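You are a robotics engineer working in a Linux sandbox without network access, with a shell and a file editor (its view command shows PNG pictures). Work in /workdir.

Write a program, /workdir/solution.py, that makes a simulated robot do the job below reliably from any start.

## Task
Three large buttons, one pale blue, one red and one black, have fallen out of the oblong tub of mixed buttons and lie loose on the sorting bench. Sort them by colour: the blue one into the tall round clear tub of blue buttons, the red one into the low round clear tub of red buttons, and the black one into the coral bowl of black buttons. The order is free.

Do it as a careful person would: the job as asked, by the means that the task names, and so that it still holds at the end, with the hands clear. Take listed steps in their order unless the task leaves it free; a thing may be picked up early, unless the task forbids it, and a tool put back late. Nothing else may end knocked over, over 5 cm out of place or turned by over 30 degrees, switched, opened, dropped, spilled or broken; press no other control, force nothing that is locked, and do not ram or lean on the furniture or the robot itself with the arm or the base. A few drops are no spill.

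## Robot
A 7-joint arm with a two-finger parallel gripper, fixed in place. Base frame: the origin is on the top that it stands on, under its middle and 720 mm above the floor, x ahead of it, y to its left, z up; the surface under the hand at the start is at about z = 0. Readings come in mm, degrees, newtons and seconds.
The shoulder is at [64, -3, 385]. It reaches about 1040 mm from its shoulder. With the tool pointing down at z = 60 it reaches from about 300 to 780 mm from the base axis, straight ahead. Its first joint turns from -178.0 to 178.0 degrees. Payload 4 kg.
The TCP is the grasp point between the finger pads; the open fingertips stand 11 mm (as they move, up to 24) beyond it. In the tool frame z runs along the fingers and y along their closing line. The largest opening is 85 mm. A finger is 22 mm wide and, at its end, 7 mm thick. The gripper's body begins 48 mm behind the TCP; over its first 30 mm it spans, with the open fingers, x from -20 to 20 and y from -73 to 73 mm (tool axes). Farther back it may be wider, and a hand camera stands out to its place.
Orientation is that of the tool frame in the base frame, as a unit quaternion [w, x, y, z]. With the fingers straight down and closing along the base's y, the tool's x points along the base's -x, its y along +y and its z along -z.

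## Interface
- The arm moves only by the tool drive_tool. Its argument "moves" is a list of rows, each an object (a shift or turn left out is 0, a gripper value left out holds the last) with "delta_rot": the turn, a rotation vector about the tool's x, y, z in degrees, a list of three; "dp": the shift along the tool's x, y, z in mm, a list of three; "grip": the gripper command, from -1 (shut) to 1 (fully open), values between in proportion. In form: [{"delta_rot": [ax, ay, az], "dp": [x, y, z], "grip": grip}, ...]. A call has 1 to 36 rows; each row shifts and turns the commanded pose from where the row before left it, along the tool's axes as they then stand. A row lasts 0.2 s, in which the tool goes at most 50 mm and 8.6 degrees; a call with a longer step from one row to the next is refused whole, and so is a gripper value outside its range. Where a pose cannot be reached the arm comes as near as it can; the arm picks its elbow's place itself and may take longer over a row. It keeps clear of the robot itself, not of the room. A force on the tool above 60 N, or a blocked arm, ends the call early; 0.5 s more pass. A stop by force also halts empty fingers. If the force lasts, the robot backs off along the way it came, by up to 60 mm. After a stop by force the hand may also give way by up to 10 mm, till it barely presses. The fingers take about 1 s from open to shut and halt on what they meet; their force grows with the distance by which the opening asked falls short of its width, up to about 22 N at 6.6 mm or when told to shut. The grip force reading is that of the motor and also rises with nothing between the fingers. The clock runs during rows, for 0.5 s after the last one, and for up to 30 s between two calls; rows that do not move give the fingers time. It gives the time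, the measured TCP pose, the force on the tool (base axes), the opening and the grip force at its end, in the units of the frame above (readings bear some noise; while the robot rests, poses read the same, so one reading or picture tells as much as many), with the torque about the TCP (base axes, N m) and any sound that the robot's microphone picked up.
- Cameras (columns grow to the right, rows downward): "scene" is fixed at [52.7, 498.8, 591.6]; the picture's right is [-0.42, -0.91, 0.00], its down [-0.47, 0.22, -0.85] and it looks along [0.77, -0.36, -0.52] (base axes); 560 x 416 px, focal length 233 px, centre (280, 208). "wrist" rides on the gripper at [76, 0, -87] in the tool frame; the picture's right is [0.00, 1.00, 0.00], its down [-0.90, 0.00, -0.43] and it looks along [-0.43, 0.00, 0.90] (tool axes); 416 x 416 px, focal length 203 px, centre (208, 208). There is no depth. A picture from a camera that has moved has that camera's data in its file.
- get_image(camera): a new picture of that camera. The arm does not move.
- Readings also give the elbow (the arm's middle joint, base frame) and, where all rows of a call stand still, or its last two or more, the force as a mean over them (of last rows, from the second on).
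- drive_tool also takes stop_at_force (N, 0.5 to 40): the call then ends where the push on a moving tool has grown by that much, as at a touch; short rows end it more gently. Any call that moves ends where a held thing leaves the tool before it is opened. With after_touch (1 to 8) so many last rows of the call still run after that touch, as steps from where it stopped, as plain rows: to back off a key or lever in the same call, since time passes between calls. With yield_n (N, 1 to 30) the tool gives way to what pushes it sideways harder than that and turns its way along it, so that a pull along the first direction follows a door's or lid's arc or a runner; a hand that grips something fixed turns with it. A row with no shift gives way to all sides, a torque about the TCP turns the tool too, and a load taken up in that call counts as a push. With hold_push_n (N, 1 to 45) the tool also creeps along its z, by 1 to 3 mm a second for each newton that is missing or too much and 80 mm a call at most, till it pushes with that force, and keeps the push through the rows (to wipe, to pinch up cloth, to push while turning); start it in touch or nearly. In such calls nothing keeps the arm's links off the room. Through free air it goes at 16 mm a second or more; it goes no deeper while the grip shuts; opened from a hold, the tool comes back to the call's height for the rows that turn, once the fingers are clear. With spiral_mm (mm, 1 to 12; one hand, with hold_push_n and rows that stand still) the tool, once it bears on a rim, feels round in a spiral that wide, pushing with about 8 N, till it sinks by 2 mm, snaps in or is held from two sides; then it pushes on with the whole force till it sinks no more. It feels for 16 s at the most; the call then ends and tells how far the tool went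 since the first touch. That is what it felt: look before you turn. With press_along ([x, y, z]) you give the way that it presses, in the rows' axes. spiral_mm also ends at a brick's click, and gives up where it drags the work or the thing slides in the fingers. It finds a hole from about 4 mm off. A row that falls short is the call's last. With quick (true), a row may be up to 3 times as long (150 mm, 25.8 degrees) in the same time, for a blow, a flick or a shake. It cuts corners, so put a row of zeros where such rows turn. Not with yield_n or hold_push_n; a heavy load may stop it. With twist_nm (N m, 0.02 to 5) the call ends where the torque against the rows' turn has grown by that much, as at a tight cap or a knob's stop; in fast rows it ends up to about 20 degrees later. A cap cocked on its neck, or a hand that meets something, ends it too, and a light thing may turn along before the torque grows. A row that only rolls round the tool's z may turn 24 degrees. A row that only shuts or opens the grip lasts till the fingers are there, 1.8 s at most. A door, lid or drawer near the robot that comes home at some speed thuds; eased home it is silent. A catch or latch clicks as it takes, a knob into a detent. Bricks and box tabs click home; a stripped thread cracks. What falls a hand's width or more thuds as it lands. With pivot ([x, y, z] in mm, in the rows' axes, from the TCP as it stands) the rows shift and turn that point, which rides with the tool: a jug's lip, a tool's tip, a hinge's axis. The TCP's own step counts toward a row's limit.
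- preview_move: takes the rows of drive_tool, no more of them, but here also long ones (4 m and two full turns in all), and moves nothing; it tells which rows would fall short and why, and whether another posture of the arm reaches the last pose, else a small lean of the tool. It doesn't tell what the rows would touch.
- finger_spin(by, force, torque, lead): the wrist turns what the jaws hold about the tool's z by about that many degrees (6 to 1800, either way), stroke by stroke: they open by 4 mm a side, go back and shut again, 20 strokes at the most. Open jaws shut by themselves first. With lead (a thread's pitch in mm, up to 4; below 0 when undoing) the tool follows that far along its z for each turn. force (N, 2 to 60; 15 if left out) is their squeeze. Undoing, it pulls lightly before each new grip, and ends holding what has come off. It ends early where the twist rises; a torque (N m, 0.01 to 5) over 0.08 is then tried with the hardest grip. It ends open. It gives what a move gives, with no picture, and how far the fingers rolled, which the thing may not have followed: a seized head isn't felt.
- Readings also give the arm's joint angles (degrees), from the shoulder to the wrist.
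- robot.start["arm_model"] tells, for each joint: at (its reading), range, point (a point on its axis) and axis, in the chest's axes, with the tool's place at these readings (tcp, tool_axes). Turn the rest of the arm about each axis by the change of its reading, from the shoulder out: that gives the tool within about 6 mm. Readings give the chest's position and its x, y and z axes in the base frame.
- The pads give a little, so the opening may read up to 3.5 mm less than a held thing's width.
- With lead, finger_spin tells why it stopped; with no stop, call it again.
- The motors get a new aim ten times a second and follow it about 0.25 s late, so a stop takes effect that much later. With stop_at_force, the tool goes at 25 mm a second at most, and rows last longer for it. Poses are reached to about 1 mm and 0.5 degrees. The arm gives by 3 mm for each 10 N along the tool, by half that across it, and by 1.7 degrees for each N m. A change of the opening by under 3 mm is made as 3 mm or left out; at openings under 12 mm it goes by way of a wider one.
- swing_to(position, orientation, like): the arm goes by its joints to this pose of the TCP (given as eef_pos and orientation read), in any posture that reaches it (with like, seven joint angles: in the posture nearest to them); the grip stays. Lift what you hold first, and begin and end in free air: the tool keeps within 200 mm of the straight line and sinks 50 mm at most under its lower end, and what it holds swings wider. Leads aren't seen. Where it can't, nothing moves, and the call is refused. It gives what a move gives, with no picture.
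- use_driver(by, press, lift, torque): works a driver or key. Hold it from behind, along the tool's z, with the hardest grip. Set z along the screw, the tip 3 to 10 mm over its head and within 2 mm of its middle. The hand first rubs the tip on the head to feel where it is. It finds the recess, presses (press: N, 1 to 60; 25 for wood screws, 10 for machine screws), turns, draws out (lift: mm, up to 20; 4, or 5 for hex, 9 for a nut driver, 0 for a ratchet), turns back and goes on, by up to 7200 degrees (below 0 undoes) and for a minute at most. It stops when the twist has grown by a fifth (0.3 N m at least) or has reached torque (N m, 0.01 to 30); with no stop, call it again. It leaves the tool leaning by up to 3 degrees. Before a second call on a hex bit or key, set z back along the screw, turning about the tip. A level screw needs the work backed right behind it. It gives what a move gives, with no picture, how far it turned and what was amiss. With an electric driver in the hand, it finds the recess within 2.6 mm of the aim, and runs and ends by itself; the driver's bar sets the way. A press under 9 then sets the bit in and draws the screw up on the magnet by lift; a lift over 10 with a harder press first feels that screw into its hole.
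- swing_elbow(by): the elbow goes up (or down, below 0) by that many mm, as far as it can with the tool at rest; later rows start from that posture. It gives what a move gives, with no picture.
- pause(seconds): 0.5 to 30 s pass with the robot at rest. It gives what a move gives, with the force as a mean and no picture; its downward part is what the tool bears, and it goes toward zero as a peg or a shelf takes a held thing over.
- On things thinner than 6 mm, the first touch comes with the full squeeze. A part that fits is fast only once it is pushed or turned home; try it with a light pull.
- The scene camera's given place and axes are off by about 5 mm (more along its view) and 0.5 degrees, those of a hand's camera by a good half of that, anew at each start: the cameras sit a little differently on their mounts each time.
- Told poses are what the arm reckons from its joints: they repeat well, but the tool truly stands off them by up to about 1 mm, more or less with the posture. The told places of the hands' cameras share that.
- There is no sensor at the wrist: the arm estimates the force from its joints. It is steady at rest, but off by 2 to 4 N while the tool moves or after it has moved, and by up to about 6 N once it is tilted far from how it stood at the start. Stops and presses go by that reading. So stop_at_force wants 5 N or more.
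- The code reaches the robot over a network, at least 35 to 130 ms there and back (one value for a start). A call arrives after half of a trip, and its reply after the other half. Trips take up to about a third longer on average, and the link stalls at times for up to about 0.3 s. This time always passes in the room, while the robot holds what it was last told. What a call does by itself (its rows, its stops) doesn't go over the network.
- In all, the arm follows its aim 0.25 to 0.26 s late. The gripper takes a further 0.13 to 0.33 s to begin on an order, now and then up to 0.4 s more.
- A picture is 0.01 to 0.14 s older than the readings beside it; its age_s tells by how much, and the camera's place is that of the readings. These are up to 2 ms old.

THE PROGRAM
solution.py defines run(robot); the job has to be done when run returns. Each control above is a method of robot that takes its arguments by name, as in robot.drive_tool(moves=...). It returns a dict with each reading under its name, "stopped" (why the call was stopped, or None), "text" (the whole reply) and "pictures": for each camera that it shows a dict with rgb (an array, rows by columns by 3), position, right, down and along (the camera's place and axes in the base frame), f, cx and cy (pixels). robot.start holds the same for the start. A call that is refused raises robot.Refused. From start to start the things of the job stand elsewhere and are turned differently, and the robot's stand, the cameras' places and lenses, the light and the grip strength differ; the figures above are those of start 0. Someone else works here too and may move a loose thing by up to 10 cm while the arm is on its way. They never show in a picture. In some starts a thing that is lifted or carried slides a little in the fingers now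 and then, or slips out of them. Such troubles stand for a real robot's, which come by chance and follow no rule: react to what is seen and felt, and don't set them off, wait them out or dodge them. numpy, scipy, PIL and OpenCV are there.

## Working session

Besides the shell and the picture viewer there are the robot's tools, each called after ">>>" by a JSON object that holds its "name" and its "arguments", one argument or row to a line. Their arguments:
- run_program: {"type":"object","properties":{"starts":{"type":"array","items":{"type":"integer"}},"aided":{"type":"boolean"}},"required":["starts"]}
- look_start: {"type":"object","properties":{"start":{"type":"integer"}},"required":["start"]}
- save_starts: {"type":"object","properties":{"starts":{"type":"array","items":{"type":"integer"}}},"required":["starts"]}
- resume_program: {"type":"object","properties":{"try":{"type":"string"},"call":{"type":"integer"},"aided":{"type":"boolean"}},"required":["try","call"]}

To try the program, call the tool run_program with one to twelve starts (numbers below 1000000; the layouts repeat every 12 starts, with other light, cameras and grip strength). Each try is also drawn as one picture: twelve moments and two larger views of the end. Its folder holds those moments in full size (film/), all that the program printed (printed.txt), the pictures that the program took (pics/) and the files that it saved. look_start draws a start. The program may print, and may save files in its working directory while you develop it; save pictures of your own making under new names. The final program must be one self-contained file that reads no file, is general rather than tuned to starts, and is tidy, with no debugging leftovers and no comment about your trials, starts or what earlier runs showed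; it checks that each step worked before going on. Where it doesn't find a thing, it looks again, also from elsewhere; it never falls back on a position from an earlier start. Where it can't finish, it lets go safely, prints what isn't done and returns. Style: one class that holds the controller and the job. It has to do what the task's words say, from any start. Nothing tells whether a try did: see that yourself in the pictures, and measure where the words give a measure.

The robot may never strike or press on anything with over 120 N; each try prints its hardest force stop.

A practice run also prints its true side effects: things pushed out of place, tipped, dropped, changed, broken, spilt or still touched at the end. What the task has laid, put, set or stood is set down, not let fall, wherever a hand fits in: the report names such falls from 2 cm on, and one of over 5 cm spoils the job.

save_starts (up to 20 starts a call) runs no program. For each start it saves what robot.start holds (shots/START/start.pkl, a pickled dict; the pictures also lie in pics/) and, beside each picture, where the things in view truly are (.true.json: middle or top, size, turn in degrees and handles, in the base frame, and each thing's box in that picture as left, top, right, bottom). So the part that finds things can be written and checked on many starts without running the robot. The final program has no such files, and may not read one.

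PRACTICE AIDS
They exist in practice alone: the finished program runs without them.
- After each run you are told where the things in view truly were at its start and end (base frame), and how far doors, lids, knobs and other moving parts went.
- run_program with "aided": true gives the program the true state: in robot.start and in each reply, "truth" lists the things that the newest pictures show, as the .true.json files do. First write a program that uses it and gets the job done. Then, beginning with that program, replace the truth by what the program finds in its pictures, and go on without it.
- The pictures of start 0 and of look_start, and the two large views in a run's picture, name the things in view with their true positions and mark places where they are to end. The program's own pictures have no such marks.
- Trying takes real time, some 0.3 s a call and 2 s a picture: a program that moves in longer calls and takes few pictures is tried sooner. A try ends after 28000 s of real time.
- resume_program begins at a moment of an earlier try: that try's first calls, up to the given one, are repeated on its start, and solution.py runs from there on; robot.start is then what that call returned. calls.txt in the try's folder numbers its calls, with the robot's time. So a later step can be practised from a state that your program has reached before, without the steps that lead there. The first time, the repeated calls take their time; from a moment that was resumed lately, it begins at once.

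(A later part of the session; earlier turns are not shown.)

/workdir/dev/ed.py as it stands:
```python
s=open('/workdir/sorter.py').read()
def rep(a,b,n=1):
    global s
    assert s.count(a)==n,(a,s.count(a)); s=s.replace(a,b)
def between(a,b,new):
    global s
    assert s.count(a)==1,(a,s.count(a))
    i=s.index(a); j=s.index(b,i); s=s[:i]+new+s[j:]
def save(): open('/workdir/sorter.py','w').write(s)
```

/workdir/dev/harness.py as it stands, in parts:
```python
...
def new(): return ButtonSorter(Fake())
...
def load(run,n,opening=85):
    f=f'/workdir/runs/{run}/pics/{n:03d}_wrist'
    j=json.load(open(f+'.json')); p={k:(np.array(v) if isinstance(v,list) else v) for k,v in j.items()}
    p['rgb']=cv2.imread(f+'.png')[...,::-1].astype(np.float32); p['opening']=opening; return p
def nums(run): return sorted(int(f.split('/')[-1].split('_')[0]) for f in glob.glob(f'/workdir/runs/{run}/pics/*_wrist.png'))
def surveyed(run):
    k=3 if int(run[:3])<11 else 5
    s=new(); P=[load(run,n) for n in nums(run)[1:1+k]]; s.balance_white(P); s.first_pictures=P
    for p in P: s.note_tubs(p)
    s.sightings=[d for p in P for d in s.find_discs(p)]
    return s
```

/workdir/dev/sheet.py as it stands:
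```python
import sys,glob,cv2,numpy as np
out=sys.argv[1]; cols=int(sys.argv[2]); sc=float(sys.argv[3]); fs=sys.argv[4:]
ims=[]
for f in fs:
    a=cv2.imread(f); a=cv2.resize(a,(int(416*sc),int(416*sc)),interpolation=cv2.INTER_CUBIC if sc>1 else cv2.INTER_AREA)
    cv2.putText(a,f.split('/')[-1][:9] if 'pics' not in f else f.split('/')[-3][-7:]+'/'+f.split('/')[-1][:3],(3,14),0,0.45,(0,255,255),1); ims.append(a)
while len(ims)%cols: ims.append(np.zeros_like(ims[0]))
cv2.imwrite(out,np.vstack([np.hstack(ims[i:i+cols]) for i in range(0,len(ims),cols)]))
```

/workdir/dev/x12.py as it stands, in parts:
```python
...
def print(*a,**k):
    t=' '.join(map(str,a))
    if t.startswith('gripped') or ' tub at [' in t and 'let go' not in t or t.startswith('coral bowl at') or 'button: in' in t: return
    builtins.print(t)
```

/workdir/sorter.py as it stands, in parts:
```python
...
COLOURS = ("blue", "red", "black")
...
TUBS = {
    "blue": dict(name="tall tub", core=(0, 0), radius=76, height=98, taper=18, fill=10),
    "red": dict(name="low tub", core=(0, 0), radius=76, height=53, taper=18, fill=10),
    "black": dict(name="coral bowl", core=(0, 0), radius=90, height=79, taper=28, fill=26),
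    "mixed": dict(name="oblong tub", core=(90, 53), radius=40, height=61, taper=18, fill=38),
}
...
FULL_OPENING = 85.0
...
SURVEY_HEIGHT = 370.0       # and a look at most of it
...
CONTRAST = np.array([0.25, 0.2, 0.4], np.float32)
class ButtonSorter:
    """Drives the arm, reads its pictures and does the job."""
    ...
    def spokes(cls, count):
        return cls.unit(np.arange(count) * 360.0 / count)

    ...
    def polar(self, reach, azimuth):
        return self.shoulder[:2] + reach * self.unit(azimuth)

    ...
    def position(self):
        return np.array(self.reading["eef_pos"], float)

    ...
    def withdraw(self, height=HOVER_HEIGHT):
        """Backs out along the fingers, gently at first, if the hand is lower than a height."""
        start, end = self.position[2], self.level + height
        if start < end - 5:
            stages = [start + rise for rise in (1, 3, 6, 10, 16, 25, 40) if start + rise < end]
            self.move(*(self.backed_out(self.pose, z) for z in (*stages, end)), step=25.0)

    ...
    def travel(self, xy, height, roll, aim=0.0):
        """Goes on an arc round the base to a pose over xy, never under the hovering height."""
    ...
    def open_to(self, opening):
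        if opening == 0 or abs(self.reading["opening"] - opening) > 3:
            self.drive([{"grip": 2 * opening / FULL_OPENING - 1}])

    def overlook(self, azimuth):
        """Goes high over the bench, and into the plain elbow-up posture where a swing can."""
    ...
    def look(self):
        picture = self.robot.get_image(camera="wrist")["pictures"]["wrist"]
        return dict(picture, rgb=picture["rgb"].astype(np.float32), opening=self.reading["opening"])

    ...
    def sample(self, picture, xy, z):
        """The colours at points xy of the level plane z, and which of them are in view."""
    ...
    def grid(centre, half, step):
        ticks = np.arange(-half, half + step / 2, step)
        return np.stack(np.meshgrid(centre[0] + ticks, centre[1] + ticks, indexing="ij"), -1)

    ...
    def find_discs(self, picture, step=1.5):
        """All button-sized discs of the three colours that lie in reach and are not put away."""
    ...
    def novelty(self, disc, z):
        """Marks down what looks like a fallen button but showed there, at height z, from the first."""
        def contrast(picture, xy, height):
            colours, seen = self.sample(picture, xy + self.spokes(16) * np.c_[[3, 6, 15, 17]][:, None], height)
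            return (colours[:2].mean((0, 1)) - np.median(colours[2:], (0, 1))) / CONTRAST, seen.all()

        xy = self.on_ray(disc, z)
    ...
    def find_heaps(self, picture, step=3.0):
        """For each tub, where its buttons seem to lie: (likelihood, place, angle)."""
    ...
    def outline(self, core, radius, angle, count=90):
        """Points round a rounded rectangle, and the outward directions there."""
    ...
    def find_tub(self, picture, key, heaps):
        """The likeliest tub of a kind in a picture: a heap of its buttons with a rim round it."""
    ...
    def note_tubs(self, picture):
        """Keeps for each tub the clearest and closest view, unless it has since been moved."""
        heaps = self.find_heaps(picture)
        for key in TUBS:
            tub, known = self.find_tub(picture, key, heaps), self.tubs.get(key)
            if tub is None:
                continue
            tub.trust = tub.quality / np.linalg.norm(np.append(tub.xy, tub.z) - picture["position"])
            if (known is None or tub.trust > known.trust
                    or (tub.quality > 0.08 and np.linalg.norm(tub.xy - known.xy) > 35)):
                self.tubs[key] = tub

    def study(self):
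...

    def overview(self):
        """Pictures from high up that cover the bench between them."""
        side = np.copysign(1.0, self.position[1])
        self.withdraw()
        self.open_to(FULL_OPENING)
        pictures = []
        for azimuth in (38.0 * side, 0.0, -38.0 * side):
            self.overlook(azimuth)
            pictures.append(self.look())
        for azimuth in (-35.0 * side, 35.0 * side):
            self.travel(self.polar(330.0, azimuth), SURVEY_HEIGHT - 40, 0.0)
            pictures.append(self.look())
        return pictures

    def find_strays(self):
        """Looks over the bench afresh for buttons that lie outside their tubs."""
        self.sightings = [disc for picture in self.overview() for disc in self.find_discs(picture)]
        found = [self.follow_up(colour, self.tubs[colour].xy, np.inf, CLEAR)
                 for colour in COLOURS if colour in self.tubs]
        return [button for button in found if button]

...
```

>>> {"name": "run_program", "arguments": {
  "starts": [0,6,7,8],
  "aided": true
}}

```text
start 0: the program ran to its end; ended at 439 s after 232 calls; force stops 0; side effects: strip long was pushed out of place; picture: runs/033_start0/film.png
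truly, at the start (base frame, mm): extra large blue button middle [537.0, 401.0, 2.0], turned -155.0 degrees; tall clear tub middle [607.0, 28.0, 53.0], turned -135.0 degrees; extra large red button middle [332.0, 233.0, 2.0], turned -135.0 degrees; low clear tub middle [510.0, -91.0, 30.0], turned -135.0 degrees; extra large black button middle [399.0, 228.0, 2.0], turned -37.0 degrees; coral bowl middle [391.0, -194.0, 43.0], turned -135.0 degrees
truly, at the end (base frame, mm): extra large blue button middle [583.0, 11.0, 12.0], turned 25.0 degrees; tall clear tub middle [585.0, 21.0, 53.0], turned -124.0 degrees; extra large red button middle [505.0, -88.0, 13.0], turned 73.0 degrees; low clear tub middle [503.0, -99.0, 30.0], turned -134.0 degrees; extra large black button middle [386.0, -197.0, 32.0], turned -61.0 degrees; coral bowl middle [388.0, -198.0, 43.0], turned -136.0 degrees; cut-out transfer middle [221.0, -166.0, 5.0], its own corners [[220.0, -129.0, 4.0], [185.0, -164.0, 6.0], [235.0, -188.0, 4.0], [244.0, -179.0, 4.0]], 100% lying open; pointed transfer offcut middle [195.0, -210.0, 4.0], its own corners [[191.0, -192.0, 4.0], [191.0, -192.0, 4.0], [194.0, -226.0, 4.0], [211.0, -214.0, 4.0]], 100% lying open; oblong transfer offcut middle [193.0, -161.0, 5.0], its own corners [[201.0, -132.0, 4.0], [165.0, -170.0, 4.0], [186.0, -190.0, 4.0], [221.0, -152.0, 4.0]], 100% lying open; letter backing sheet middle [438.0, -328.0, 5.0], its own corners [[494.0, -290.0, 5.0], [372.0, -318.0, 4.0], [383.0, -366.0, 4.0], [505.0, -338.0, 5.0]], 100% lying open; oblong clear tub middle [382.0, 30.0, 34.0], turned -137.0 degrees; yellow note middle [236.0, -361.0, 6.0], its own corners [[220.0, -325.0, 5.0], [200.0, -377.0, 8.0], [252.0, -397.0, 9.0], [272.0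, -345.0, 7.0]], 100% lying open; cut-out letter middle [504.0, -299.0, 6.0], its own corners [[515.0, -280.0, 7.0], [486.0, -286.0, 4.0], [492.0, -318.0, 4.0], [521.0, -312.0, 7.0]], 100% lying open; small clear bag middle [554.0, -193.0, 7.0]; lilac paper scrap middle [580.0, -141.0, 4.0], its own corners [[584.0, -132.0, 4.0], [570.0, -140.0, 4.0], [576.0, -150.0, 4.0], [590.0, -142.0, 4.0]], 100% lying open; transfer sheet middle [142.0, -381.0, 8.0], its own corners [[84.0, -199.0, 4.0], [30.0, -535.0, 10.0], [199.0, -563.0, 7.0], [254.0, -226.0, 4.0]], 100% lying open
truly, parts that move: spiral notebook cover turns from 0 (shut) to 178 (open) degrees: -0 at the start, -0 to -0 on the way, -0 at the end; small catalogue cover turns from 0 (shut) to 178 (open) degrees: -0 at the start, -0 to -0 on the way, -0 at the end
blue disc at [537 401   4], quality 0.96
FLUNG blue [730.  91.] [([730.0, 91.0, 6.0], 0), ([635.0, 63.0, 12.0], 0), ([639.0, 48.0, 12.0], 0), ([624.0, 52.0, 12.0], 0), ([618.0, 67.0, 12.0], 0)]
red disc at [332 234   4], quality 0.95
FLUNG red [ 557. -359.] [([557.0, -360.0, 6.0], 0)]
black disc at [398 228   4], quality 0.89
FLUNG black [ 383. -451.] [([382.0, -452.0, 6.0], 0)]
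CHECK OVER
  cands blue [([733, 94], np.float64(0.91)), ([735, 88], np.float64(0.84))]
blue disc at [730  91  10], quality 0.99
  cands red [([559, -360], np.float64(0.91))]
red disc at [ 557 -360    9], quality 0.74
  cands black [([380, -454], np.float64(0.88)), ([383, -457], np.float64(0.88)), ([380, -456], np.float64(0.81)), ([713, -77], np.float64(0.32)), ([691, -98], np.float64(0.3))]
black disc at [ 381 -452    8], quality 0.98
strays [('blue', [730.0, 91.0]), ('red', [557.0, -360.0]), ('black', [381.0, -452.0])]
blue disc at [730  91  10], quality 0.99
let go in the tall tub at [584.4  21.4  42.8]
red disc at [ 557 -360    8], quality 0.76
let go in the low tub at [502.8 -98.5  43.1]
black disc at [ 381 -452    9], quality 0.97
let go in the coral bowl at [ 386.1 -197.    59.6]
CHECK OVER
  cands blue []
  cands red []
  cands black [([691, -98], np.float64(0.32))]
strays []

start 6: the program ran to its end; ended at 405 s after 213 calls; force stops 0; side effects: mix black was dropped, not set down; picture: runs/033_start6/film.png
truly, at the start (base frame, mm): extra large blue button middle [327.0, -333.0, -6.0], turned 101.0 degrees; tall clear tub middle [501.0, 59.0, 45.0], turned 0.0 degrees; extra large red button middle [541.0, -365.0, -6.0], turned 29.0 degrees; low clear tub middle [654.0, 74.0, 22.0], turned 0.0 degrees; extra large black button middle [445.0, -193.0, -2.0], turned -27.0 degrees; coral bowl middle [811.0, 64.0, 35.0], turned 0.0 degrees
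truly, at the end (base frame, mm): extra large blue button middle [501.0, 60.0, 6.0], turned 156.0 degrees; tall clear tub middle [501.0, 59.0, 45.0], turned 0.0 degrees; extra large red button middle [651.0, 81.0, 6.0], turned 117.0 degrees; low clear tub middle [654.0, 74.0, 22.0], turned 0.0 degrees; coral bowl middle [810.0, 64.0, 35.0], turned 0.0 degrees; light blue swatch middle [317.0, 203.0, 12.0], its own corners [[305.0, 135.0, 12.0], [376.0, 167.0, 14.0], [330.0, 270.0, 13.0], [259.0, 238.0, 12.0]], 100% lying open; swatch book middle [328.0, 208.0, 6.0], turned 24.0 degrees; size chart middle [315.0, 119.0, -4.0], its own corners [[207.0, -28.0, -4.0], [417.0, -32.0, -4.0], [423.0, 265.0, -4.0], [213.0, 269.0, -4.0]], 100% lying open; yellow paper scrap middle [212.0, 174.0, -3.0], its own corners [[212.0, 165.0, -3.0], [221.0, 176.0, -3.0], [212.0, 184.0, -3.0], [202.0, 172.0, -4.0]], 100% lying open; black ink brochure middle [334.0, 51.0, -3.0], its own corners [[248.0, -67.0, -4.0], [444.0, -45.0, -3.0], [421.0, 168.0, -3.0], [224.0, 147.0, -3.0]], 100% lying open; green paper scrap middle [442.0, 279.0, -3.0], its own corners [[430.0, 275.0, -4.0], [449.0, 268.0, -4.0], [454.0, 283.0, -4.0], [436.0, 290.0, -4.0]], 100% lying open; yellow paper strip middle [325.0, 22.0, -1.0], its own corners [[304.0, 31.0, -2.0], [344.0, 9.0, -1.0], [347.0, 13.0, -1.0], [306.0, 35.0, -3.0]], 100% lying open; small blue button middle [464.0, 68.0, 4.0], turned 82.0 degrees; small blue button middle [457.0, 55.0, 4.0], turned 40.0 degrees; small blue button middle [488.0, 80.0, 4.0], turned 5.0 degrees; small blue button middle [481.0, 69.0, 4.0], turned 53.0 degrees
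truly, parts that move: spiral notebook cover turns from 0 (shut) to 178 (open) degrees: -0 at the start, -0 to -0 on the way, -0 at the end
blue disc at [ 327 -332    4], quality 0.99
FLUNG blue [445. 295.] [([446.0, 294.0, -2.0], 0)]
red disc at [ 541 -365   -6], quality 0.99
FLUNG red [431. -20.] [([430.0, -20.0, -2.0], 1)]
black disc at [ 445 -193    0], quality 0.93
FLUNG black [733. 170.] [([737.0, 165.0, -1.0], 9)]
CHECK OVER
  cands blue [([447, 296], np.float64(0.64))]
blue disc at [447 294   1], quality 0.59
  cands red [([431, -18], np.float64(0.67)), ([428, -21], np.float64(0.54)), ([432, -23], np.float64(0.54))]
red disc at [431 -20  -1], quality 0.77
  cands black [([738, 167], np.float64(0.78)), ([741, 163], np.float64(0.51)), ([604, 301], np.float64(0.33))]
black disc at [737 166   0], quality 0.95
strays [('blue', [447.0, 294.0]), ('red', [431.0, -20.0]), ('black', [737.0, 166.0])]
blue disc at [446 294   1], quality 0.67
let go in the tall tub at [502.2  59.2  35.9]
red disc at [431 -20   0], quality 0.75
the red button left the fingers at [395. -21. 116.]; looking for it
red disc at [433 -36   1], quality 0.60
let go in the low tub at [654.2  75.1  36.1]
black disc at [737 166   0], quality 0.89
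let go in the coral bowl at [806.1  64.   51.5]
CHECK OVER
  cands blue []
  cands red []
  cands black [([604, 301], np.float64(0.35))]
strays []

start 7: the program ran to its end; ended at 240 s after 127 calls; force stops 0; side effects: mix red on the floor; mix red was dropped, not set down; picture: runs/033_start7/film.png
truly, at the start (base frame, mm): extra large blue button middle [546.0, 375.0, 2.0], turned 148.0 degrees; tall clear tub middle [642.0, 64.0, 53.0], turned -135.0 degrees; extra large red button middle [327.0, 346.0, 2.0], turned -119.0 degrees; low clear tub middle [545.0, -55.0, 30.0], turned -135.0 degrees; extra large black button middle [466.0, 274.0, 2.0], turned 101.0 degrees; coral bowl middle [427.0, -159.0, 43.0], turned -135.0 degrees; cut-out letter middle [539.0, -264.0, 6.0], its own corners [[550.0, -245.0, 7.0], [521.0, -251.0, 4.0], [527.0, -282.0, 4.0], [557.0, -276.0, 7.0]], 100% lying open; letter backing sheet middle [474.0, -293.0, 5.0], its own corners [[529.0, -254.0, 5.0], [407.0, -282.0, 4.0], [419.0, -331.0, 4.0], [540.0, -303.0, 5.0]], 100% lying open; small clear bag middle [589.0, -158.0, 7.0]; white sticker roll middle [659.0, -253.0, 17.0], turned -135.0 degrees; torn-off sticker strip middle [652.0, -311.0, 18.0], its own corners [[646.0, -302.0, 4.0], [732.0, -279.0, 4.0], [732.0, -279.0, 31.0], [646.0, -302.0, 31.0]], 15% lying open; black roll tail middle [704.0, -239.0, 40.0], its own corners [[696.0, -219.0, 50.0], [729.0, -227.0, 6.0], [726.0, -217.0, 28.0], [686.0, -223.0, 73.0]], 19% lying open; sticker backing scrap middle [603.0, -374.0, 5.0], its own corners [[604.0, -350.0, 4.0], [580.0, -382.0, 4.0], [602.0, -398.0, 4.0], [626.0, -366.0, 4.0]], 100% lying open; lilac paper scrap middle [615.0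, -105.0, 4.0], its own corners [[619.0, -96.0, 4.0], [605.0, -104.0, 4.0], [611.0, -115.0, 4.0], [625.0, -107.0, 4.0]], 100% lying open; black sticker roll middle [709.0, -227.0, 17.0], turned -135.0 degrees; yellow note middle [272.0, -326.0, 6.0], its own corners [[256.0, -290.0, 5.0], [236.0, -342.0, 8.0], [288.0, -362.0, 9.0], [308.0, -309.0, 7.0]], 100% lying open
truly, at the end (base frame, mm): extra large blue button middle [727.0, 211.0, 9.0], turned 123.0 degrees; tall clear tub middle [642.0, 64.0, 53.0], turned -135.0 degrees; low clear tub middle [545.0, -55.0, 30.0], turned -135.0 degrees; coral bowl middle [427.0, -159.0, 43.0], turned -135.0 degrees; yellow paper strip middle [740.0, 214.0, 7.0], its own corners [[761.0, 223.0, 5.0], [717.0, 210.0, 7.0], [719.0, 205.0, 7.0], [763.0, 218.0, 5.0]], 100% lying open; purple rubber band middle [723.0, 241.0, 6.0], its own corners [[712.0, 248.0, 6.0], [713.0, 231.0, 7.0], [732.0, 229.0, 6.0], [729.0, 254.0, 6.0]], 100% lying open; cream paper strip middle [757.0, 241.0, 5.0], its own corners [[756.0, 259.0, 5.0], [754.0, 223.0, 5.0], [758.0, 223.0, 5.0], [760.0, 259.0, 5.0]], 100% lying open; black ink brochure middle [754.0, 188.0, 5.0], its own corners [[732.0, 332.0, 4.0], [609.0, 177.0, 5.0], [777.0, 43.0, 5.0], [900.0, 198.0, 5.0]], 100% lying open; red rubber band middle [775.0, 265.0, 5.0], its own corners [[774.0, 279.0, 5.0], [761.0, 260.0, 5.0], [780.0, 251.0, 5.0], [789.0, 265.0, 5.0]], 100% lying open; size chart middle [817.0, 153.0, 4.0], its own corners [[791.0, 333.0, 4.0], [639.0, 188.0, 4.0], [843.0, -27.0, 4.0], [996.0, 118.0, 4.0]], 100% lying open; peach lid middle [615.0, 273.0, 12.0], turned -135.0 degrees; small blue button middle [670.0, 98.0, 12.0], turned -95.0 degrees; small blue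 button middle [639.0, 105.0, 12.0], turned -69.0 degrees; small blue button middle [674.0, 83.0, 12.0], turned -53.0 degrees; small blue button middle [688.0, 79.0, 9.0], turned -79.0 degrees; small blue button middle [631.0, 105.0, 9.0], turned -133.0 degrees
truly, parts that move: spiral notebook cover turns from 0 (shut) to 178 (open) degrees: -0 at the start, -0 to -0 on the way, -0 at the end; small catalogue cover turns from 0 (shut) to 178 (open) degrees: -0 at the start, -0 to -0 on the way, -0 at the end
blue disc at [547 375   4], quality 0.95
FLUNG blue [727. 211.] [([727.0, 211.0, 9.0], 2), ([639.0, 105.0, 12.0], 0), ([688.0, 79.0, 9.0], 0), ([645.0, 101.0, 9.0], 0)]
red disc at [328 346   5], quality 0.96
FLUNG red [ 728. -335.] [([668.0, -311.0, -718.0], 180)]
black disc at [466 274   4], quality 0.96
FLUNG black [ 313. -300.] [([312.0, -304.0, 6.0], 1)]
CHECK OVER
  cands blue []
  cands red []
  cands black [([312, -308], np.float64(0.97)), ([309, -304], np.float64(0.86)), ([749, -171], np.float64(0.3))]
black disc at [ 312 -304    9], quality 0.98
strays [('black', [312.0, -304.0])]
black disc at [ 312 -304    9], quality 0.91
let go in the coral bowl at [ 425.9 -159.3   58.1]
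CHECK OVER
  cands blue [([732, 216], np.float64(0.87))]
blue disc at [728 210  13], quality 0.18
  cands red []
  cands black [([697, -64], np.float64(0.44))]
strays []

start 8: the program ran to its end; ended at 372 s after 184 calls; force stops 0; side effects: none; picture: runs/033_start8/film.png
truly, at the start (base frame, mm): tall clear tub middle [677.0, 28.0, 53.0], turned -135.0 degrees; low clear tub middle [581.0, -90.0, 30.0], turned -135.0 degrees; coral bowl middle [462.0, -194.0, 43.0], turned -135.0 degrees; letter backing sheet middle [509.0, -328.0, 5.0], its own corners [[564.0, -289.0, 5.0], [443.0, -318.0, 4.0], [454.0, -366.0, 4.0], [576.0, -338.0, 5.0]], 100% lying open; cut-out letter middle [574.0, -299.0, 6.0], its own corners [[586.0, -280.0, 7.0], [557.0, -286.0, 4.0], [563.0, -318.0, 4.0], [592.0, -312.0, 7.0]], 100% lying open; yellow note middle [307.0, -361.0, 6.0], its own corners [[291.0, -325.0, 5.0], [271.0, -377.0, 8.0], [323.0, -397.0, 9.0], [343.0, -345.0, 7.0]], 100% lying open; small clear bag middle [625.0, -193.0, 7.0]; torn-off sticker strip middle [688.0, -347.0, 18.0], its own corners [[681.0, -337.0, 4.0], [767.0, -315.0, 4.0], [767.0, -315.0, 31.0], [681.0, -337.0, 31.0]], 15% lying open; white sticker roll middle [694.0, -288.0, 17.0], turned -135.0 degrees; pointed transfer offcut middle [266.0, -210.0, 4.0], its own corners [[262.0, -192.0, 4.0], [262.0, -192.0, 4.0], [265.0, -226.0, 4.0], [282.0, -214.0, 4.0]], 100% lying open; cut-out transfer middle [292.0, -165.0, 5.0], its own corners [[290.0, -129.0, 4.0], [256.0, -164.0, 6.0], [306.0, -188.0, 4.0], [314.0, -179.0, 4.0]], 100% lying open; sticker backing scrap middle [639.0, -409.0, 5.0], its own corners [[640.0, -385.0, 4.0], [616.0, -417.0, 4.0], [637.0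, -433.0, 4.0], [661.0, -401.0, 4.0]], 100% lying open; black roll tail middle [739.0, -275.0, 40.0], its own corners [[731.0, -254.0, 50.0], [764.0, -263.0, 6.0], [761.0, -252.0, 28.0], [721.0, -258.0, 73.0]], 19% lying open; oblong transfer offcut middle [264.0, -161.0, 5.0], its own corners [[271.0, -132.0, 4.0], [236.0, -170.0, 4.0], [256.0, -189.0, 4.0], [292.0, -151.0, 4.0]], 100% lying open; black sticker roll middle [744.0, -263.0, 17.0], turned -135.0 degrees; transfer sheet middle [213.0, -381.0, 8.0], its own corners [[155.0, -199.0, 4.0], [100.0, -535.0, 10.0], [270.0, -563.0, 7.0], [325.0, -226.0, 4.0]], 100% lying open
truly, at the end (base frame, mm): tall clear tub middle [677.0, 28.0, 53.0], turned -135.0 degrees; extra large red button middle [584.0, -89.0, 15.0], turned 40.0 degrees; low clear tub middle [581.0, -90.0, 30.0], turned -135.0 degrees; extra large black button middle [461.0, -190.0, 32.0], turned -163.0 degrees; coral bowl middle [462.0, -194.0, 43.0], turned -135.0 degrees; cut-out transfer middle [292.0, -165.0, 5.0], its own corners [[290.0, -129.0, 4.0], [256.0, -164.0, 6.0], [306.0, -188.0, 4.0], [314.0, -179.0, 4.0]], 100% lying open; pointed transfer offcut middle [266.0, -210.0, 4.0], its own corners [[262.0, -192.0, 4.0], [262.0, -192.0, 4.0], [265.0, -226.0, 4.0], [282.0, -214.0, 4.0]], 100% lying open; oblong transfer offcut middle [264.0, -161.0, 5.0], its own corners [[271.0, -132.0, 4.0], [236.0, -170.0, 4.0], [256.0, -189.0, 4.0], [292.0, -151.0, 4.0]], 100% lying open; yellow note middle [310.0, -366.0, 6.0], its own corners [[292.0, -331.0, 5.0], [276.0, -385.0, 8.0], [329.0, -401.0, 9.0], [345.0, -348.0, 7.0]], 100% lying open; oblong clear tub middle [453.0, 30.0, 34.0], turned -137.0 degrees; transfer sheet middle [213.0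, -381.0, 8.0], its own corners [[155.0, -199.0, 4.0], [100.0, -535.0, 10.0], [270.0, -563.0, 7.0], [325.0, -226.0, 4.0]], 100% lying open; letter backing sheet middle [509.0, -328.0, 5.0], its own corners [[564.0, -289.0, 5.0], [443.0, -318.0, 4.0], [454.0, -366.0, 4.0], [576.0, -338.0, 5.0]], 100% lying open; blank grey slip middle [106.0, -308.0, 11.0], its own corners [[117.0, -280.0, 10.0], [80.0, -322.0, 10.0], [95.0, -336.0, 10.0], [133.0, -294.0, 10.0]], 100% lying open; small clear bag middle [625.0, -193.0, 7.0]; apron flyer middle [105.0, -389.0, 9.0], its own corners [[70.0, -197.0, 9.0], [-84.0, -338.0, 8.0], [140.0, -581.0, 9.0], [293.0, -440.0, 8.0]], 100% lying open; polo shirt flyer middle [106.0, -395.0, 9.0], its own corners [[52.0, -207.0, 9.0], [-86.0, -362.0, 9.0], [160.0, -582.0, 9.0], [298.0, -427.0, 8.0]], 100% lying open
truly, parts that move: spiral notebook cover turns from 0 (shut) to 178 (open) degrees: -0 at the start, -0 to -0 on the way, -0 at the end; small catalogue cover turns from 0 (shut) to 178 (open) degrees: -0 at the start, -0 to -0 on the way, -0 at the end; large catalogue cover turns from 0 (shut) to 178 (open) degrees: -0 at the start, -0 to -0 on the way, -0 at the end
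blue disc at [541 430   4], quality 1.00
FLUNG blue [575. 180.] [([577.0, 179.0, 6.0], 0), ([656.0, 60.0, 9.0], 0), ([647.0, 49.0, 9.0], 0), ([659.0, 46.0, 9.0], 0), ([677.0, 28.0, 9.0], 0), ([681.0, 15.0, 9.0], 0)]
red disc at [390 275   4], quality 0.99
FLUNG red [597. 265.] [([597.0, 264.0, 6.0], 0)]
black disc at [493 228   3], quality 0.95
FLUNG black [ 353. -352.] [([349.0, -354.0, 6.0], 0)]
CHECK OVER
  cands blue [([577, 183], np.float64(0.9)), ([578, 180], np.float64(0.85)), ([581, 181], np.float64(0.69))]
blue disc at [577 180   8], quality 0.98
  cands red [([598, 265], np.float64(0.89)), ([597, 269], np.float64(0.82))]
red disc at [596 265   8], quality 0.82
  cands black [([349, -355], np.float64(0.87)), ([349, -353], np.float64(0.82)), ([776, -216], np.float64(0.39))]
black disc at [ 348 -353    7], quality 0.92
strays [('blue', [577.0, 180.0]), ('red', [596.0, 265.0]), ('black', [348.0, -353.0])]
blue disc at [577 180   8], quality 0.99
let go in the tall tub at [677.6  28.9  43.1]
red disc at [596 265   7], quality 0.85
let go in the low tub at [579.5 -89.5  43.3]
black disc at [ 348 -353    7], quality 0.95
let go in the coral bowl at [ 460.8 -193.6   59.6]
CHECK OVER
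  cands blue []
  cands red []
  cands black [([776, -216], np.float64(0.35))]
strays []
```

```bash
cd /workdir && python3 - <<'EOF'
import glob,json,re
for f in sorted(glob.glob('runs/033_start0/pics/*wrist.json')):
    d=json.load(open(f)); print(f.split('/')[-1][:3],[round(x) for x in d['position']],end=' | ')
print()
EOF
ls runs/033_start0/pics | head -5; grep -n "swing_to" runs/033_start0/calls.txt | tr '\n' ' '; sed -n '95,160p' runs/033_start0/calls.txt | awk '{printf "%s:%s:%s ",$1,$2,substr($4,1,3)}'
```

```text
000 [221, 336, 508] | 003 [487, 336, 473] | 005 [603, 0, 473] | 008 [487, -335, 472] | 010 [392, -230, 417] | 012 [394, 232, 419] | 015 [614, -45, 236] | 017 [604, 106, 236] | 020 [489, 467, 236] | 022 [587, 351, 235] | 040 [804, 102, 238] | 043 [526, -16, 238] | 045 [495, -165, 238] | 048 [382, 178, 238] | 050 [282, 293, 238] | 066 [602, -297, 237] | 069 [433, -127, 236] | 071 [356, -259, 236] | 074 [441, 169, 239] | 076 [356, 293, 240] | 091 [442, -406, 238] | 096 [488, -335, 472] | 098 [603, 1, 472] | 100 [487, 334, 473] | 102 [392, 233, 417] | 105 [394, -232, 417] | 107 [742, 18, 235] | 110 [720, 169, 235] | 112 [602, -297, 236] | 114 [513, -420, 236] | 116 [488, -391, 236] | 119 [627, -328, 236] | 121 [564, -283, 236] | 123 [549, -436, 236] | 125 [481, -351, 236] | 128 [633, -366, 235] | 130 [442, -410, 237] | 132 [317, -499, 237] | 134 [610, -46, 237] | 137 [602, 105, 237] | 139 [718, 170, 236] | 141 [739, 18, 237] | 155 [855, 34, 238] | 158 [794, -2, 236] | 161 [779, 149, 237] | 163 [818, 143, 242] | 165 [756, 4, 231] | 167 [811, 142, 332] | 170 [750, 2, 318] | 172 [602, -53, 236] | 174 [598, 100, 237] | 184 [602, 22, 472] | 186 [524, -15, 238] | 189 [493, -163, 237] | 191 [513, -422, 235] | 193 [603, -298, 236] | 195 [628, -328, 235] | 197 [488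, -391, 235] | 199 [551, -436, 235] | 202 [566, -284, 235] | 204 [634, -368, 235] | 206 [482, -352, 235] | 216 [444, -143, 180] | 219 [485, -173, 236] | 221 [518, -24, 236] | 231 [590, -118, 473] | 233 [429, -128, 236] | 236 [351, -259, 235] | 238 [319, -497, 236] | 240 [444, -408, 237] | 250 [370, -129, 208] | 260 [524, -281, 473] | 262 [488, -333, 473] | 264 [603, 0, 472] | 266 [487, 335, 473] | 268 [392, 233, 417] | 270 [393, -234, 415] | 
000_scene.json
000_scene.png
000_wrist.json
000_wrist.png
003_wrist.json
1:1 7.0 s swing_to 3:3 9.6 s swing_to 5:5 12.2 s swing_to 74:74 156.1 s swing_to 76:76 158.7 s swing_to 78:78 161.3 s swing_to 152:152 297.8 s swing_to 195:195 375.6 s swing_to 221:221 427.0 s swing_to 223:223 429.2 s swing_to 225:225 431.7 s swing_to 227:227 434.4 s swing_to 95:189.7:get 96:191.4:dri 97:191.6:get 98:195.3:dri 99:195.5:get 100:197.7:dri 101:197.8:get 102:201.6:dri 103:201.8:get 104:203.8:dri 105:203.9:get 106:207.7:dri 107:207.8:get 108:211.8:dri 109:211.9:get 110:215.1:dri 111:215.2:get 112:216.7:dri 113:216.8:get 114:220.3:dri 115:220.4:get 116:222.6:dri 117:225.8:dri 118:230.1:dri 119:231.4:dri 120:232.8:dri 121:235.9:dri 122:238.3:dri 123:239.9:dri 124:241.1:dri 125:244.7:dri 126:249.3:dri 127:249.4:get 128:250.9:dri 129:253.2:dri 130:253.4:get 131:257.6:dri 132:257.8:get 133:258.9:dri 134:259.0:get 135:262.7:dri 136:262.8:get 137:268.1:dri 138:268.2:get 139:273.5:dri 140:273.6:get 141:275.6:dri 142:275.8:get 143:278.9:dri 144:279.0:get 145:279.9:dri 146:284.5:dri 147:286.3:dri 148:287.5:dri 149:290.3:dri 150:291.9:dri 151:294.0:dri 152:297.8:swi 153:297.9:get 154:302.6:dri 155:302.7:get 156:305.8:dri 157:305.9:get 158:308.2:dri 159:308.3:get 160:311.5:dri 
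```

View /workdir/runs/033_start0/film.png

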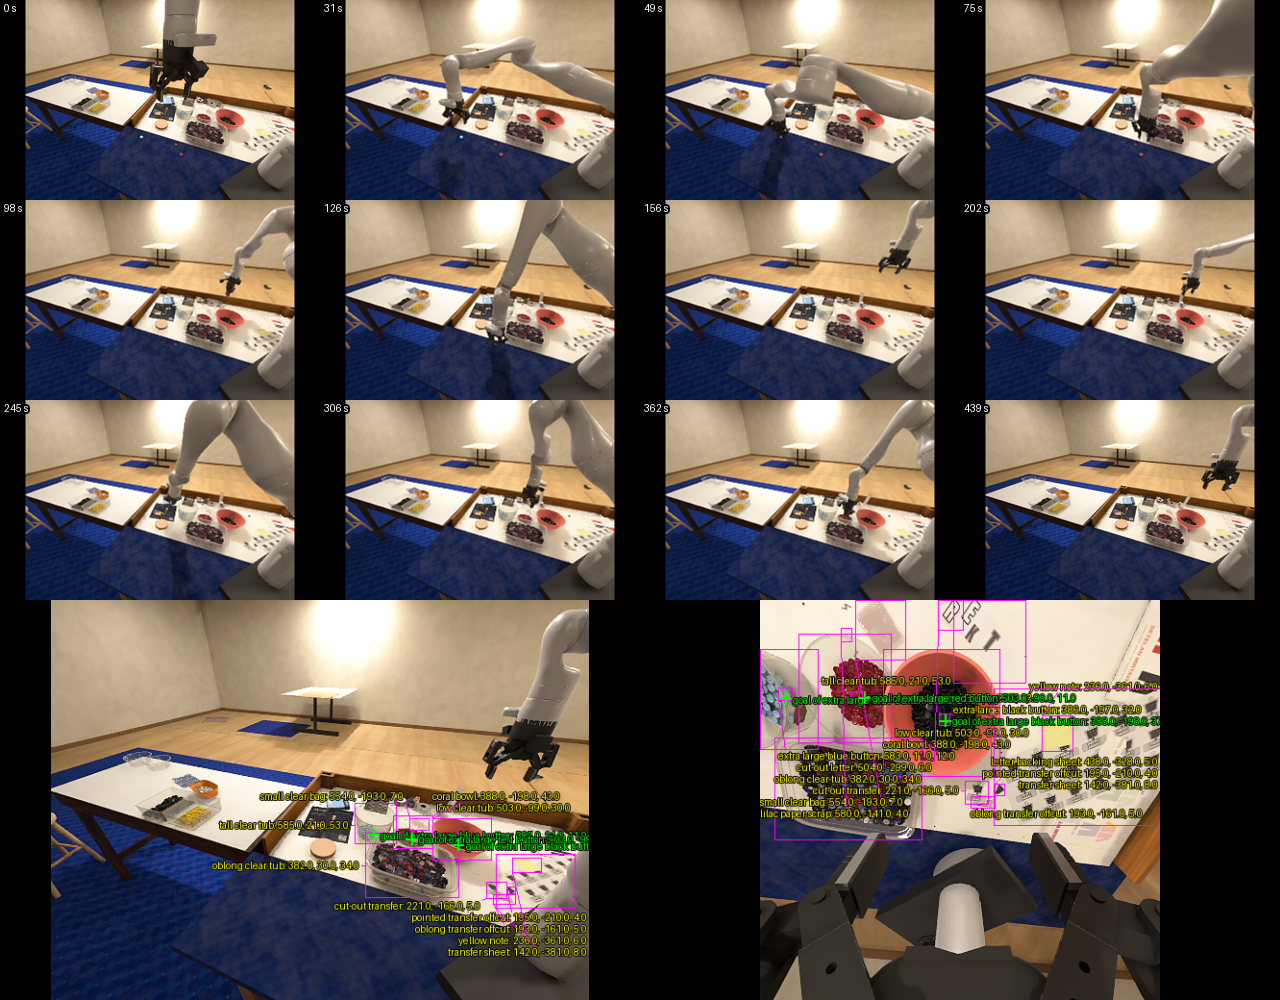

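```bash
cd /workdir && cat dev/harness.py && cat > dev/t7.py <<'EOF'
import sys,glob; sys.path.insert(0,'dev')
from harness import *
run='runs/033_start0'
s=surveyed(run) if False else None
EOF
python3 dev/sheet.py dev/s.png 2 1.3 runs/033_start0/pics/139_wrist.png runs/033_start0/pics/141_wrist.png
```

```text
import sys,pickle; sys.path[:0]=['/workdir','/workdir/dev']
import numpy as np
from data import *
import sorter
from sorter import *
np.set_printoptions(precision=2,suppress=True,linewidth=200)
class Fake:
    def __init__(s): s.start=pickle.load(open('/workdir/shots/0/start.pkl','rb'))
def new(): return ButtonSorter(Fake())
def asp(e): return dict(e['pic'],rgb=e['pic']['rgb'].astype(np.float32),opening=e['opening'])
N={'blue':'tall clear tub','red':'low clear tub','black':'coral bowl','mixed':'oblong clear tub'}
import cv2,json,glob
def load(run,n,opening=85):
    f=f'/workdir/runs/{run}/pics/{n:03d}_wrist'
    j=json.load(open(f+'.json')); p={k:(np.array(v) if isinstance(v,list) else v) for k,v in j.items()}
    p['rgb']=cv2.imread(f+'.png')[...,::-1].astype(np.float32); p['opening']=opening; return p
def nums(run): return sorted(int(f.split('/')[-1].split('_')[0]) for f in glob.glob(f'/workdir/runs/{run}/pics/*_wrist.png'))
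def surveyed(run):
    k=3 if int(run[:3])<11 else 5
    s=new(); P=[load(run,n) for n in nums(run)[1:1+k]]; s.balance_white(P); s.first_pictures=P
    for p in P: s.note_tubs(p)
    s.sightings=[d for p in P for d in s.find_discs(p)]
    return s
```

View /workdir/dev/s.png

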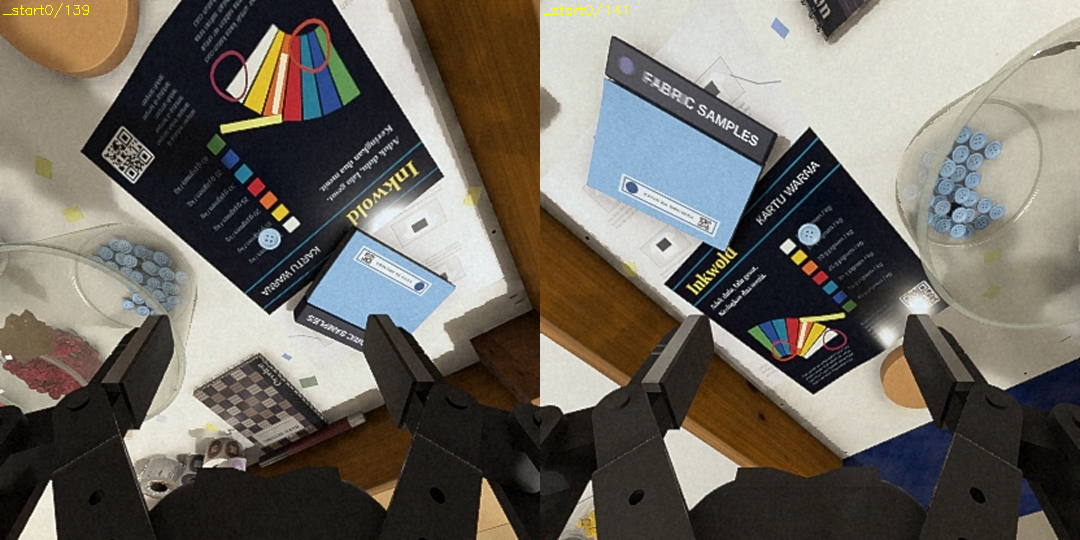

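```bash
cd /workdir && cat > dev/t7.py <<'EOF'
import sys,glob; sys.path.insert(0,'dev')
from harness import *
from multiprocessing import Pool
def one(run):
    s=surveyed(run); out=[]
    if int(run.split('start')[1])%12==6: s.picks=[SimpleNamespace(colour='x',ground=-8.,xy=np.zeros(2))]
    ref={k:t.xy for k,t in s.tubs.items()}
    for n in nums(run)[1:]:
        p=load(run,n); 
        heaps=s.find_heaps(p)
        for k in TUBS:
            t=s.find_tub(p,k,heaps)
            _,seen=s.sample(p,(ref[k]+s.spokes(16)*35)[None],s.level+TUBS[k]['fill'])
            _,seen2=s.sample(p,(ref[k]+s.spokes(16)*TUBS[k]['radius'])[None],s.level+TUBS[k]['height'])
            out.append((run,n,k,t.quality if t else 0,np.linalg.norm(t.xy-ref[k]) if t else -1,seen.mean(),seen2.mean(),p['position'][2]))
    return out
if __name__=='__main__':
    runs=[r.split('/')[-1] for g in ('017_*','018_*','028_*','033_*') for r in glob.glob('runs/'+g)]
    with Pool(8) as P: R=sum(P.map(one,runs),[])
    pickle.dump(R,open('dev/t7.pkl','wb'))
    for r in R:
        if r[4]>25 and r[3]>0.04: print(r[0],r[1],r[2],'q%.2f d%.0f heapseen%.1f rimseen%.1f z%.0f'%r[3:])
    for k in TUBS:
        q=np.array([r[3] if 0<=r[4]<25 else 0 for r in R if r[2]==k and r[5]==1 and r[6]>0.7]); print(k,len(q),np.percentile(q,[2,10,25,50,90]).round(2))
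EOF
nproc; time python3 dev/t7.py
```

```text
2
017_start10 149 mixed q0.06 d43 heapseen0.5 rimseen0.4 z327
017_start10 200 mixed q0.06 d34 heapseen0.5 rimseen0.4 z327
017_start10 308 mixed q0.07 d35 heapseen0.5 rimseen0.4 z327
017_start10 349 mixed q0.06 d43 heapseen0.6 rimseen0.4 z326
028_start103 12 mixed q0.05 d27 heapseen1.0 rimseen1.0 z417
028_start103 46 red q0.05 d27 heapseen1.0 rimseen0.9 z473
033_start6 184 mixed q0.07 d375 heapseen0.6 rimseen0.4 z319
033_start0 10 mixed q0.05 d37 heapseen1.0 rimseen0.8 z417
033_start0 110 blue q0.08 d204 heapseen0.6 rimseen0.2 z235
033_start0 139 blue q0.08 d201 heapseen0.6 rimseen0.2 z236
033_start0 172 blue q0.14 d26 heapseen1.0 rimseen0.7 z236
033_start0 174 blue q0.13 d27 heapseen1.0 rimseen0.8 z237
blue 162 [0.12 0.2  0.24 0.29 0.36]
red 240 [0.05 0.09 0.13 0.16 0.26]
black 144 [0.29 0.33 0.37 0.42 0.56]
mixed 212 [0.   0.   0.   0.18 0.29]
real	1m40.348s
user	3m6.796s
sys	0m2.228s
```

```bash
cd /workdir && python3 - <<'EOF'
import sys; sys.path.insert(0,'dev')
from harness import *
s=new(); run='033_start0'
rows=[]
for c,ns in (((700,130),(5,98,184,264)),((600,-330),(8,96,231,262))):
    row=[]
    for n in ns:
        p=load(run,n); xy=s.grid(c,150,1.0)
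        ray=np.concatenate([xy,np.full(xy.shape[:-1]+(1,),6.)],-1)-p['position']; d=ray@p['along']
        im=cv2.remap(p['rgb'],(p['cx']+p['f']*(ray@p['right'])/d).astype('f'),(p['cy']+p['f']*(ray@p['down'])/d).astype('f'),cv2.INTER_CUBIC)
        im=np.ascontiguousarray(np.clip(im,0,255).astype('uint8')[::-1,::-1,::-1]); cv2.putText(im,str(n),(4,14),0,.5,(0,0,255),1); row.append(im)
    rows.append(np.hstack(row))
cv2.imwrite('dev/s.png',np.vstack(rows))
EOF
```

```text
(no output)
```

View /workdir/dev/s.png

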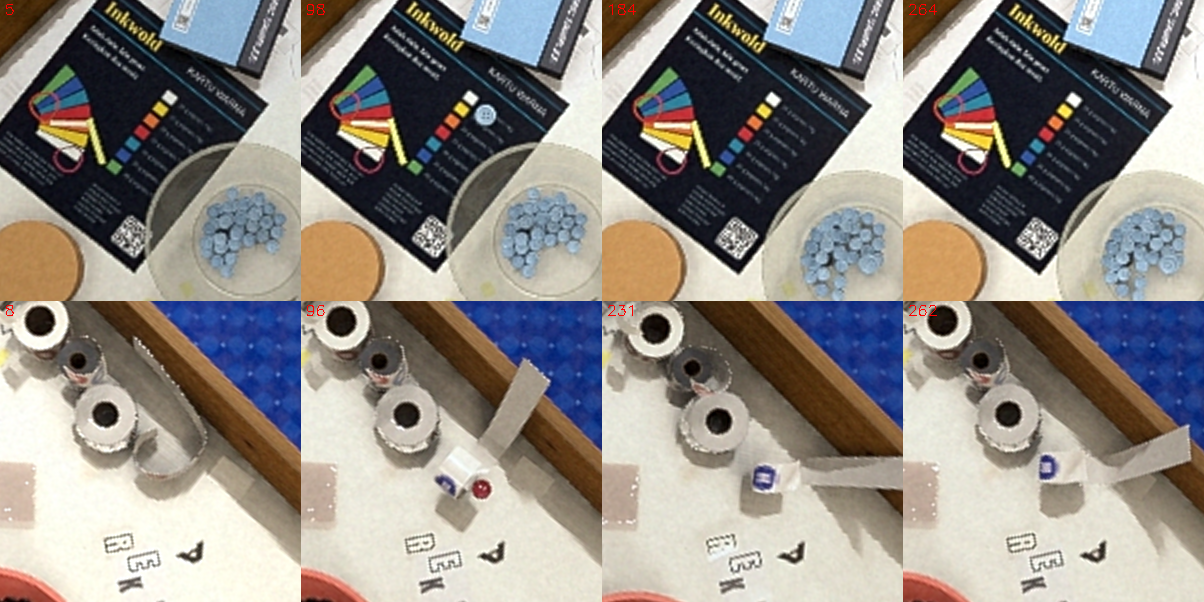

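```bash
cd /workdir/dev && cp ../sorter.py sorter_v4.py && cat > e30.py <<'EOF'
from ed import *
rep('''            if (known is None or tub.trust > known.trust
                    or (tub.quality > 0.08 and np.linalg.norm(tub.xy - known.xy) > 35)):
                self.tubs[key] = tub
''','''            if known is None or not known.trust:
                better = True
            elif np.linalg.norm(tub.xy - known.xy) < 35:
                better = tub.trust > known.trust
            else:       # a faint likeness elsewhere counts only if the old place is in view
                rim, _ = self.outline(known.core, known.radius, known.angle)
                _, seen = self.sample(picture, known.xy + rim[None], known.z)
                better = tub.quality > known.quality or (tub.quality > 0.08 and seen.mean() > 0.7)
            if better:
                self.tubs[key] = tub
''')
rep('''            colours, seen = self.sample(picture, xy + self.spokes(16) * np.c_[[3, 6, 15, 17]][:, None], height)
            return (colours[:2].mean((0, 1)) - np.median(colours[2:], (0, 1))) / CONTRAST, seen.all()
''','''            colours, seen = self.sample(picture, xy + self.spokes(16) * np.c_[[5, 7, 15, 17]][:, None], height)
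            return (np.median(colours[:2], (0, 1)) - np.median(colours[2:], (0, 1))) / CONTRAST, seen.all()
''')
between("    def overview(self)","    def find_strays(",'''    def overview(self):
        """Pictures from high up that cover the bench between them. The hand ends over its middle."""
        side = np.copysign(1.0, self.position[1])
        self.withdraw()
        self.open_to(FULL_OPENING)
        self.overlook(38.0 * side)
        pictures = [self.look()]
        for azimuth in (35.0 * side, -35.0 * side):
            self.travel(self.polar(330.0, azimuth), SURVEY_HEIGHT - 40, 0.0)
            pictures.append(self.look())
        for azimuth in (-38.0 * side, 0.0):
            self.overlook(azimuth)
            pictures.append(self.look())
        return pictures

''')
save()
EOF
python3 e30.py && cd .. && cat > dev/t8.py <<'EOF'
import sys,glob; sys.path.insert(0,'dev')
from harness import *
import sorter_v4
from multiprocessing import Pool
def one(run):
    s=surveyed(run); out=[]
    g=-8. if int(run.split('start')[1])%12==6 else 0.
    s.picks=[SimpleNamespace(colour=c,ground=g,xy=np.zeros(2)) for c in COLOURS]
    new_n=ButtonSorter.novelty; s.novelty=lambda d,z:1.0
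    for n in nums(run)[6:]:
        p=load(run,n)
        for d in s.find_discs(p):
            if d.quality>0.33:
                a,b=sorter_v4.ButtonSorter.novelty(s,d,d.z),new_n(s,d,d.z)
                ray=np.append(d.xy,d.z)-p['position']; dd=ray@p['along']; u,v=p['cx']+p['f']*(ray@p['right'])/dd,p['cy']+p['f']*(ray@p['down'])/dd
                im=cv2.getRectSubPix(p['rgb'],(int(60*p['f']/dd),)*2,(u,v)); im=cv2.resize(im,(80,80),interpolation=cv2.INTER_CUBIC)
                out.append((run,n,d.colour,d.xy,d.quality,a,b,im))
    return out
if __name__=='__main__':
    runs=[r.split('/')[-1] for g in ('017_*','028_*','033_*') for r in glob.glob('runs/'+g)]
    with Pool(2) as P: R=sum(P.map(one,runs),[])
    import collections; print(collections.Counter((r[5],r[6]) for r in R))
    D=[r for r in R if r[5]!=r[6]]
    T=[]
    for r in D[:60]:
        im=np.ascontiguousarray(np.clip(r[7],0,255).astype('uint8')[...,::-1]); cv2.putText(im,f'{r[2][:3]} {r[4]:.2f}',(1,10),0,.35,(0,255,0),1); cv2.putText(im,f'{r[5]}>{r[6]}',(1,76),0,.35,(0,255,0),1); T.append(im)
    while len(T)%12: T.append(np.zeros_like(T[0]))
    cv2.imwrite('dev/s.png',np.vstack([np.hstack(T[i:i+12]) for i in range(0,len(T),12)]))
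EOF
time python3 dev/t8.py
```

```text
Counter({(0.3, 0.3): 620, (1.0, 1.0): 430, (0.3, 1.0): 48, (1.0, 0.3): 5, (0.5, 0.5): 3})
real	1m55.370s
user	3m25.142s
sys	0m3.582s
```

View /workdir/dev/s.png

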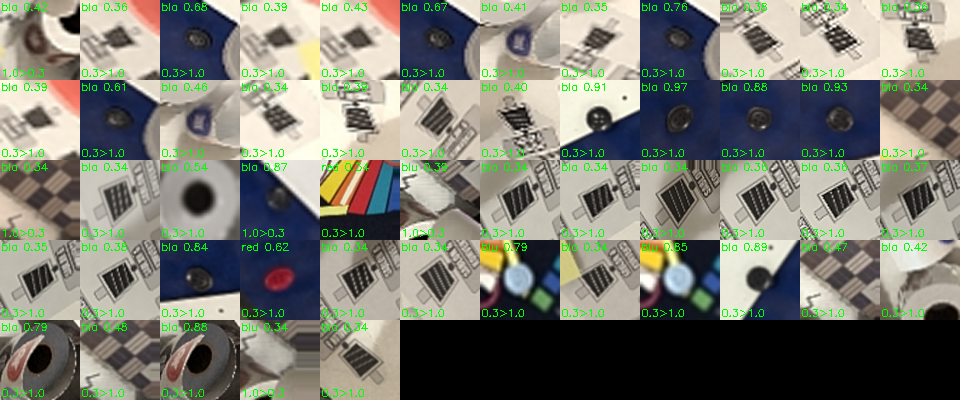

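```bash
cd /workdir/dev && cat > e31.py <<'EOF'
from ed import *
rep('''np.c_[[5, 7, 15, 17]][:, None], height)
            return (np.median(colours[:2], (0, 1)) -''','''np.c_[[3, 6, 15, 17]][:, None], height)
            return (colours[:2].mean((0, 1)) -''')
save()
EOF
python3 e31.py && cd .. && diff dev/sorter_v4.py sorter.py | head -60; cp sorter.py solution.py; cp sorter.py dev/sorter_v5.py
```

```text
513,514c513,521
<             if (known is None or tub.trust > known.trust
<                     or (tub.quality > 0.08 and np.linalg.norm(tub.xy - known.xy) > 35)):
---
>             if known is None or not known.trust:
>                 better = True
>             elif np.linalg.norm(tub.xy - known.xy) < 35:
>                 better = tub.trust > known.trust
>             else:       # a faint likeness elsewhere counts only if the old place is in view
>                 rim, _ = self.outline(known.core, known.radius, known.angle)
>                 _, seen = self.sample(picture, known.xy + rim[None], known.z)
>                 better = tub.quality > known.quality or (tub.quality > 0.08 and seen.mean() > 0.7)
>             if better:
778c785
<         """Pictures from high up that cover the bench between them."""
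---
>         """Pictures from high up that cover the bench between them. The hand ends over its middle."""
782,786c789,791
<         pictures = []
<         for azimuth in (38.0 * side, 0.0, -38.0 * side):
<             self.overlook(azimuth)
<             pictures.append(self.look())
<         for azimuth in (-35.0 * side, 35.0 * side):
---
>         self.overlook(38.0 * side)
>         pictures = [self.look()]
>         for azimuth in (35.0 * side, -35.0 * side):
787a793,795
>             pictures.append(self.look())
>         for azimuth in (-38.0 * side, 0.0):
>             self.overlook(azimuth)
```

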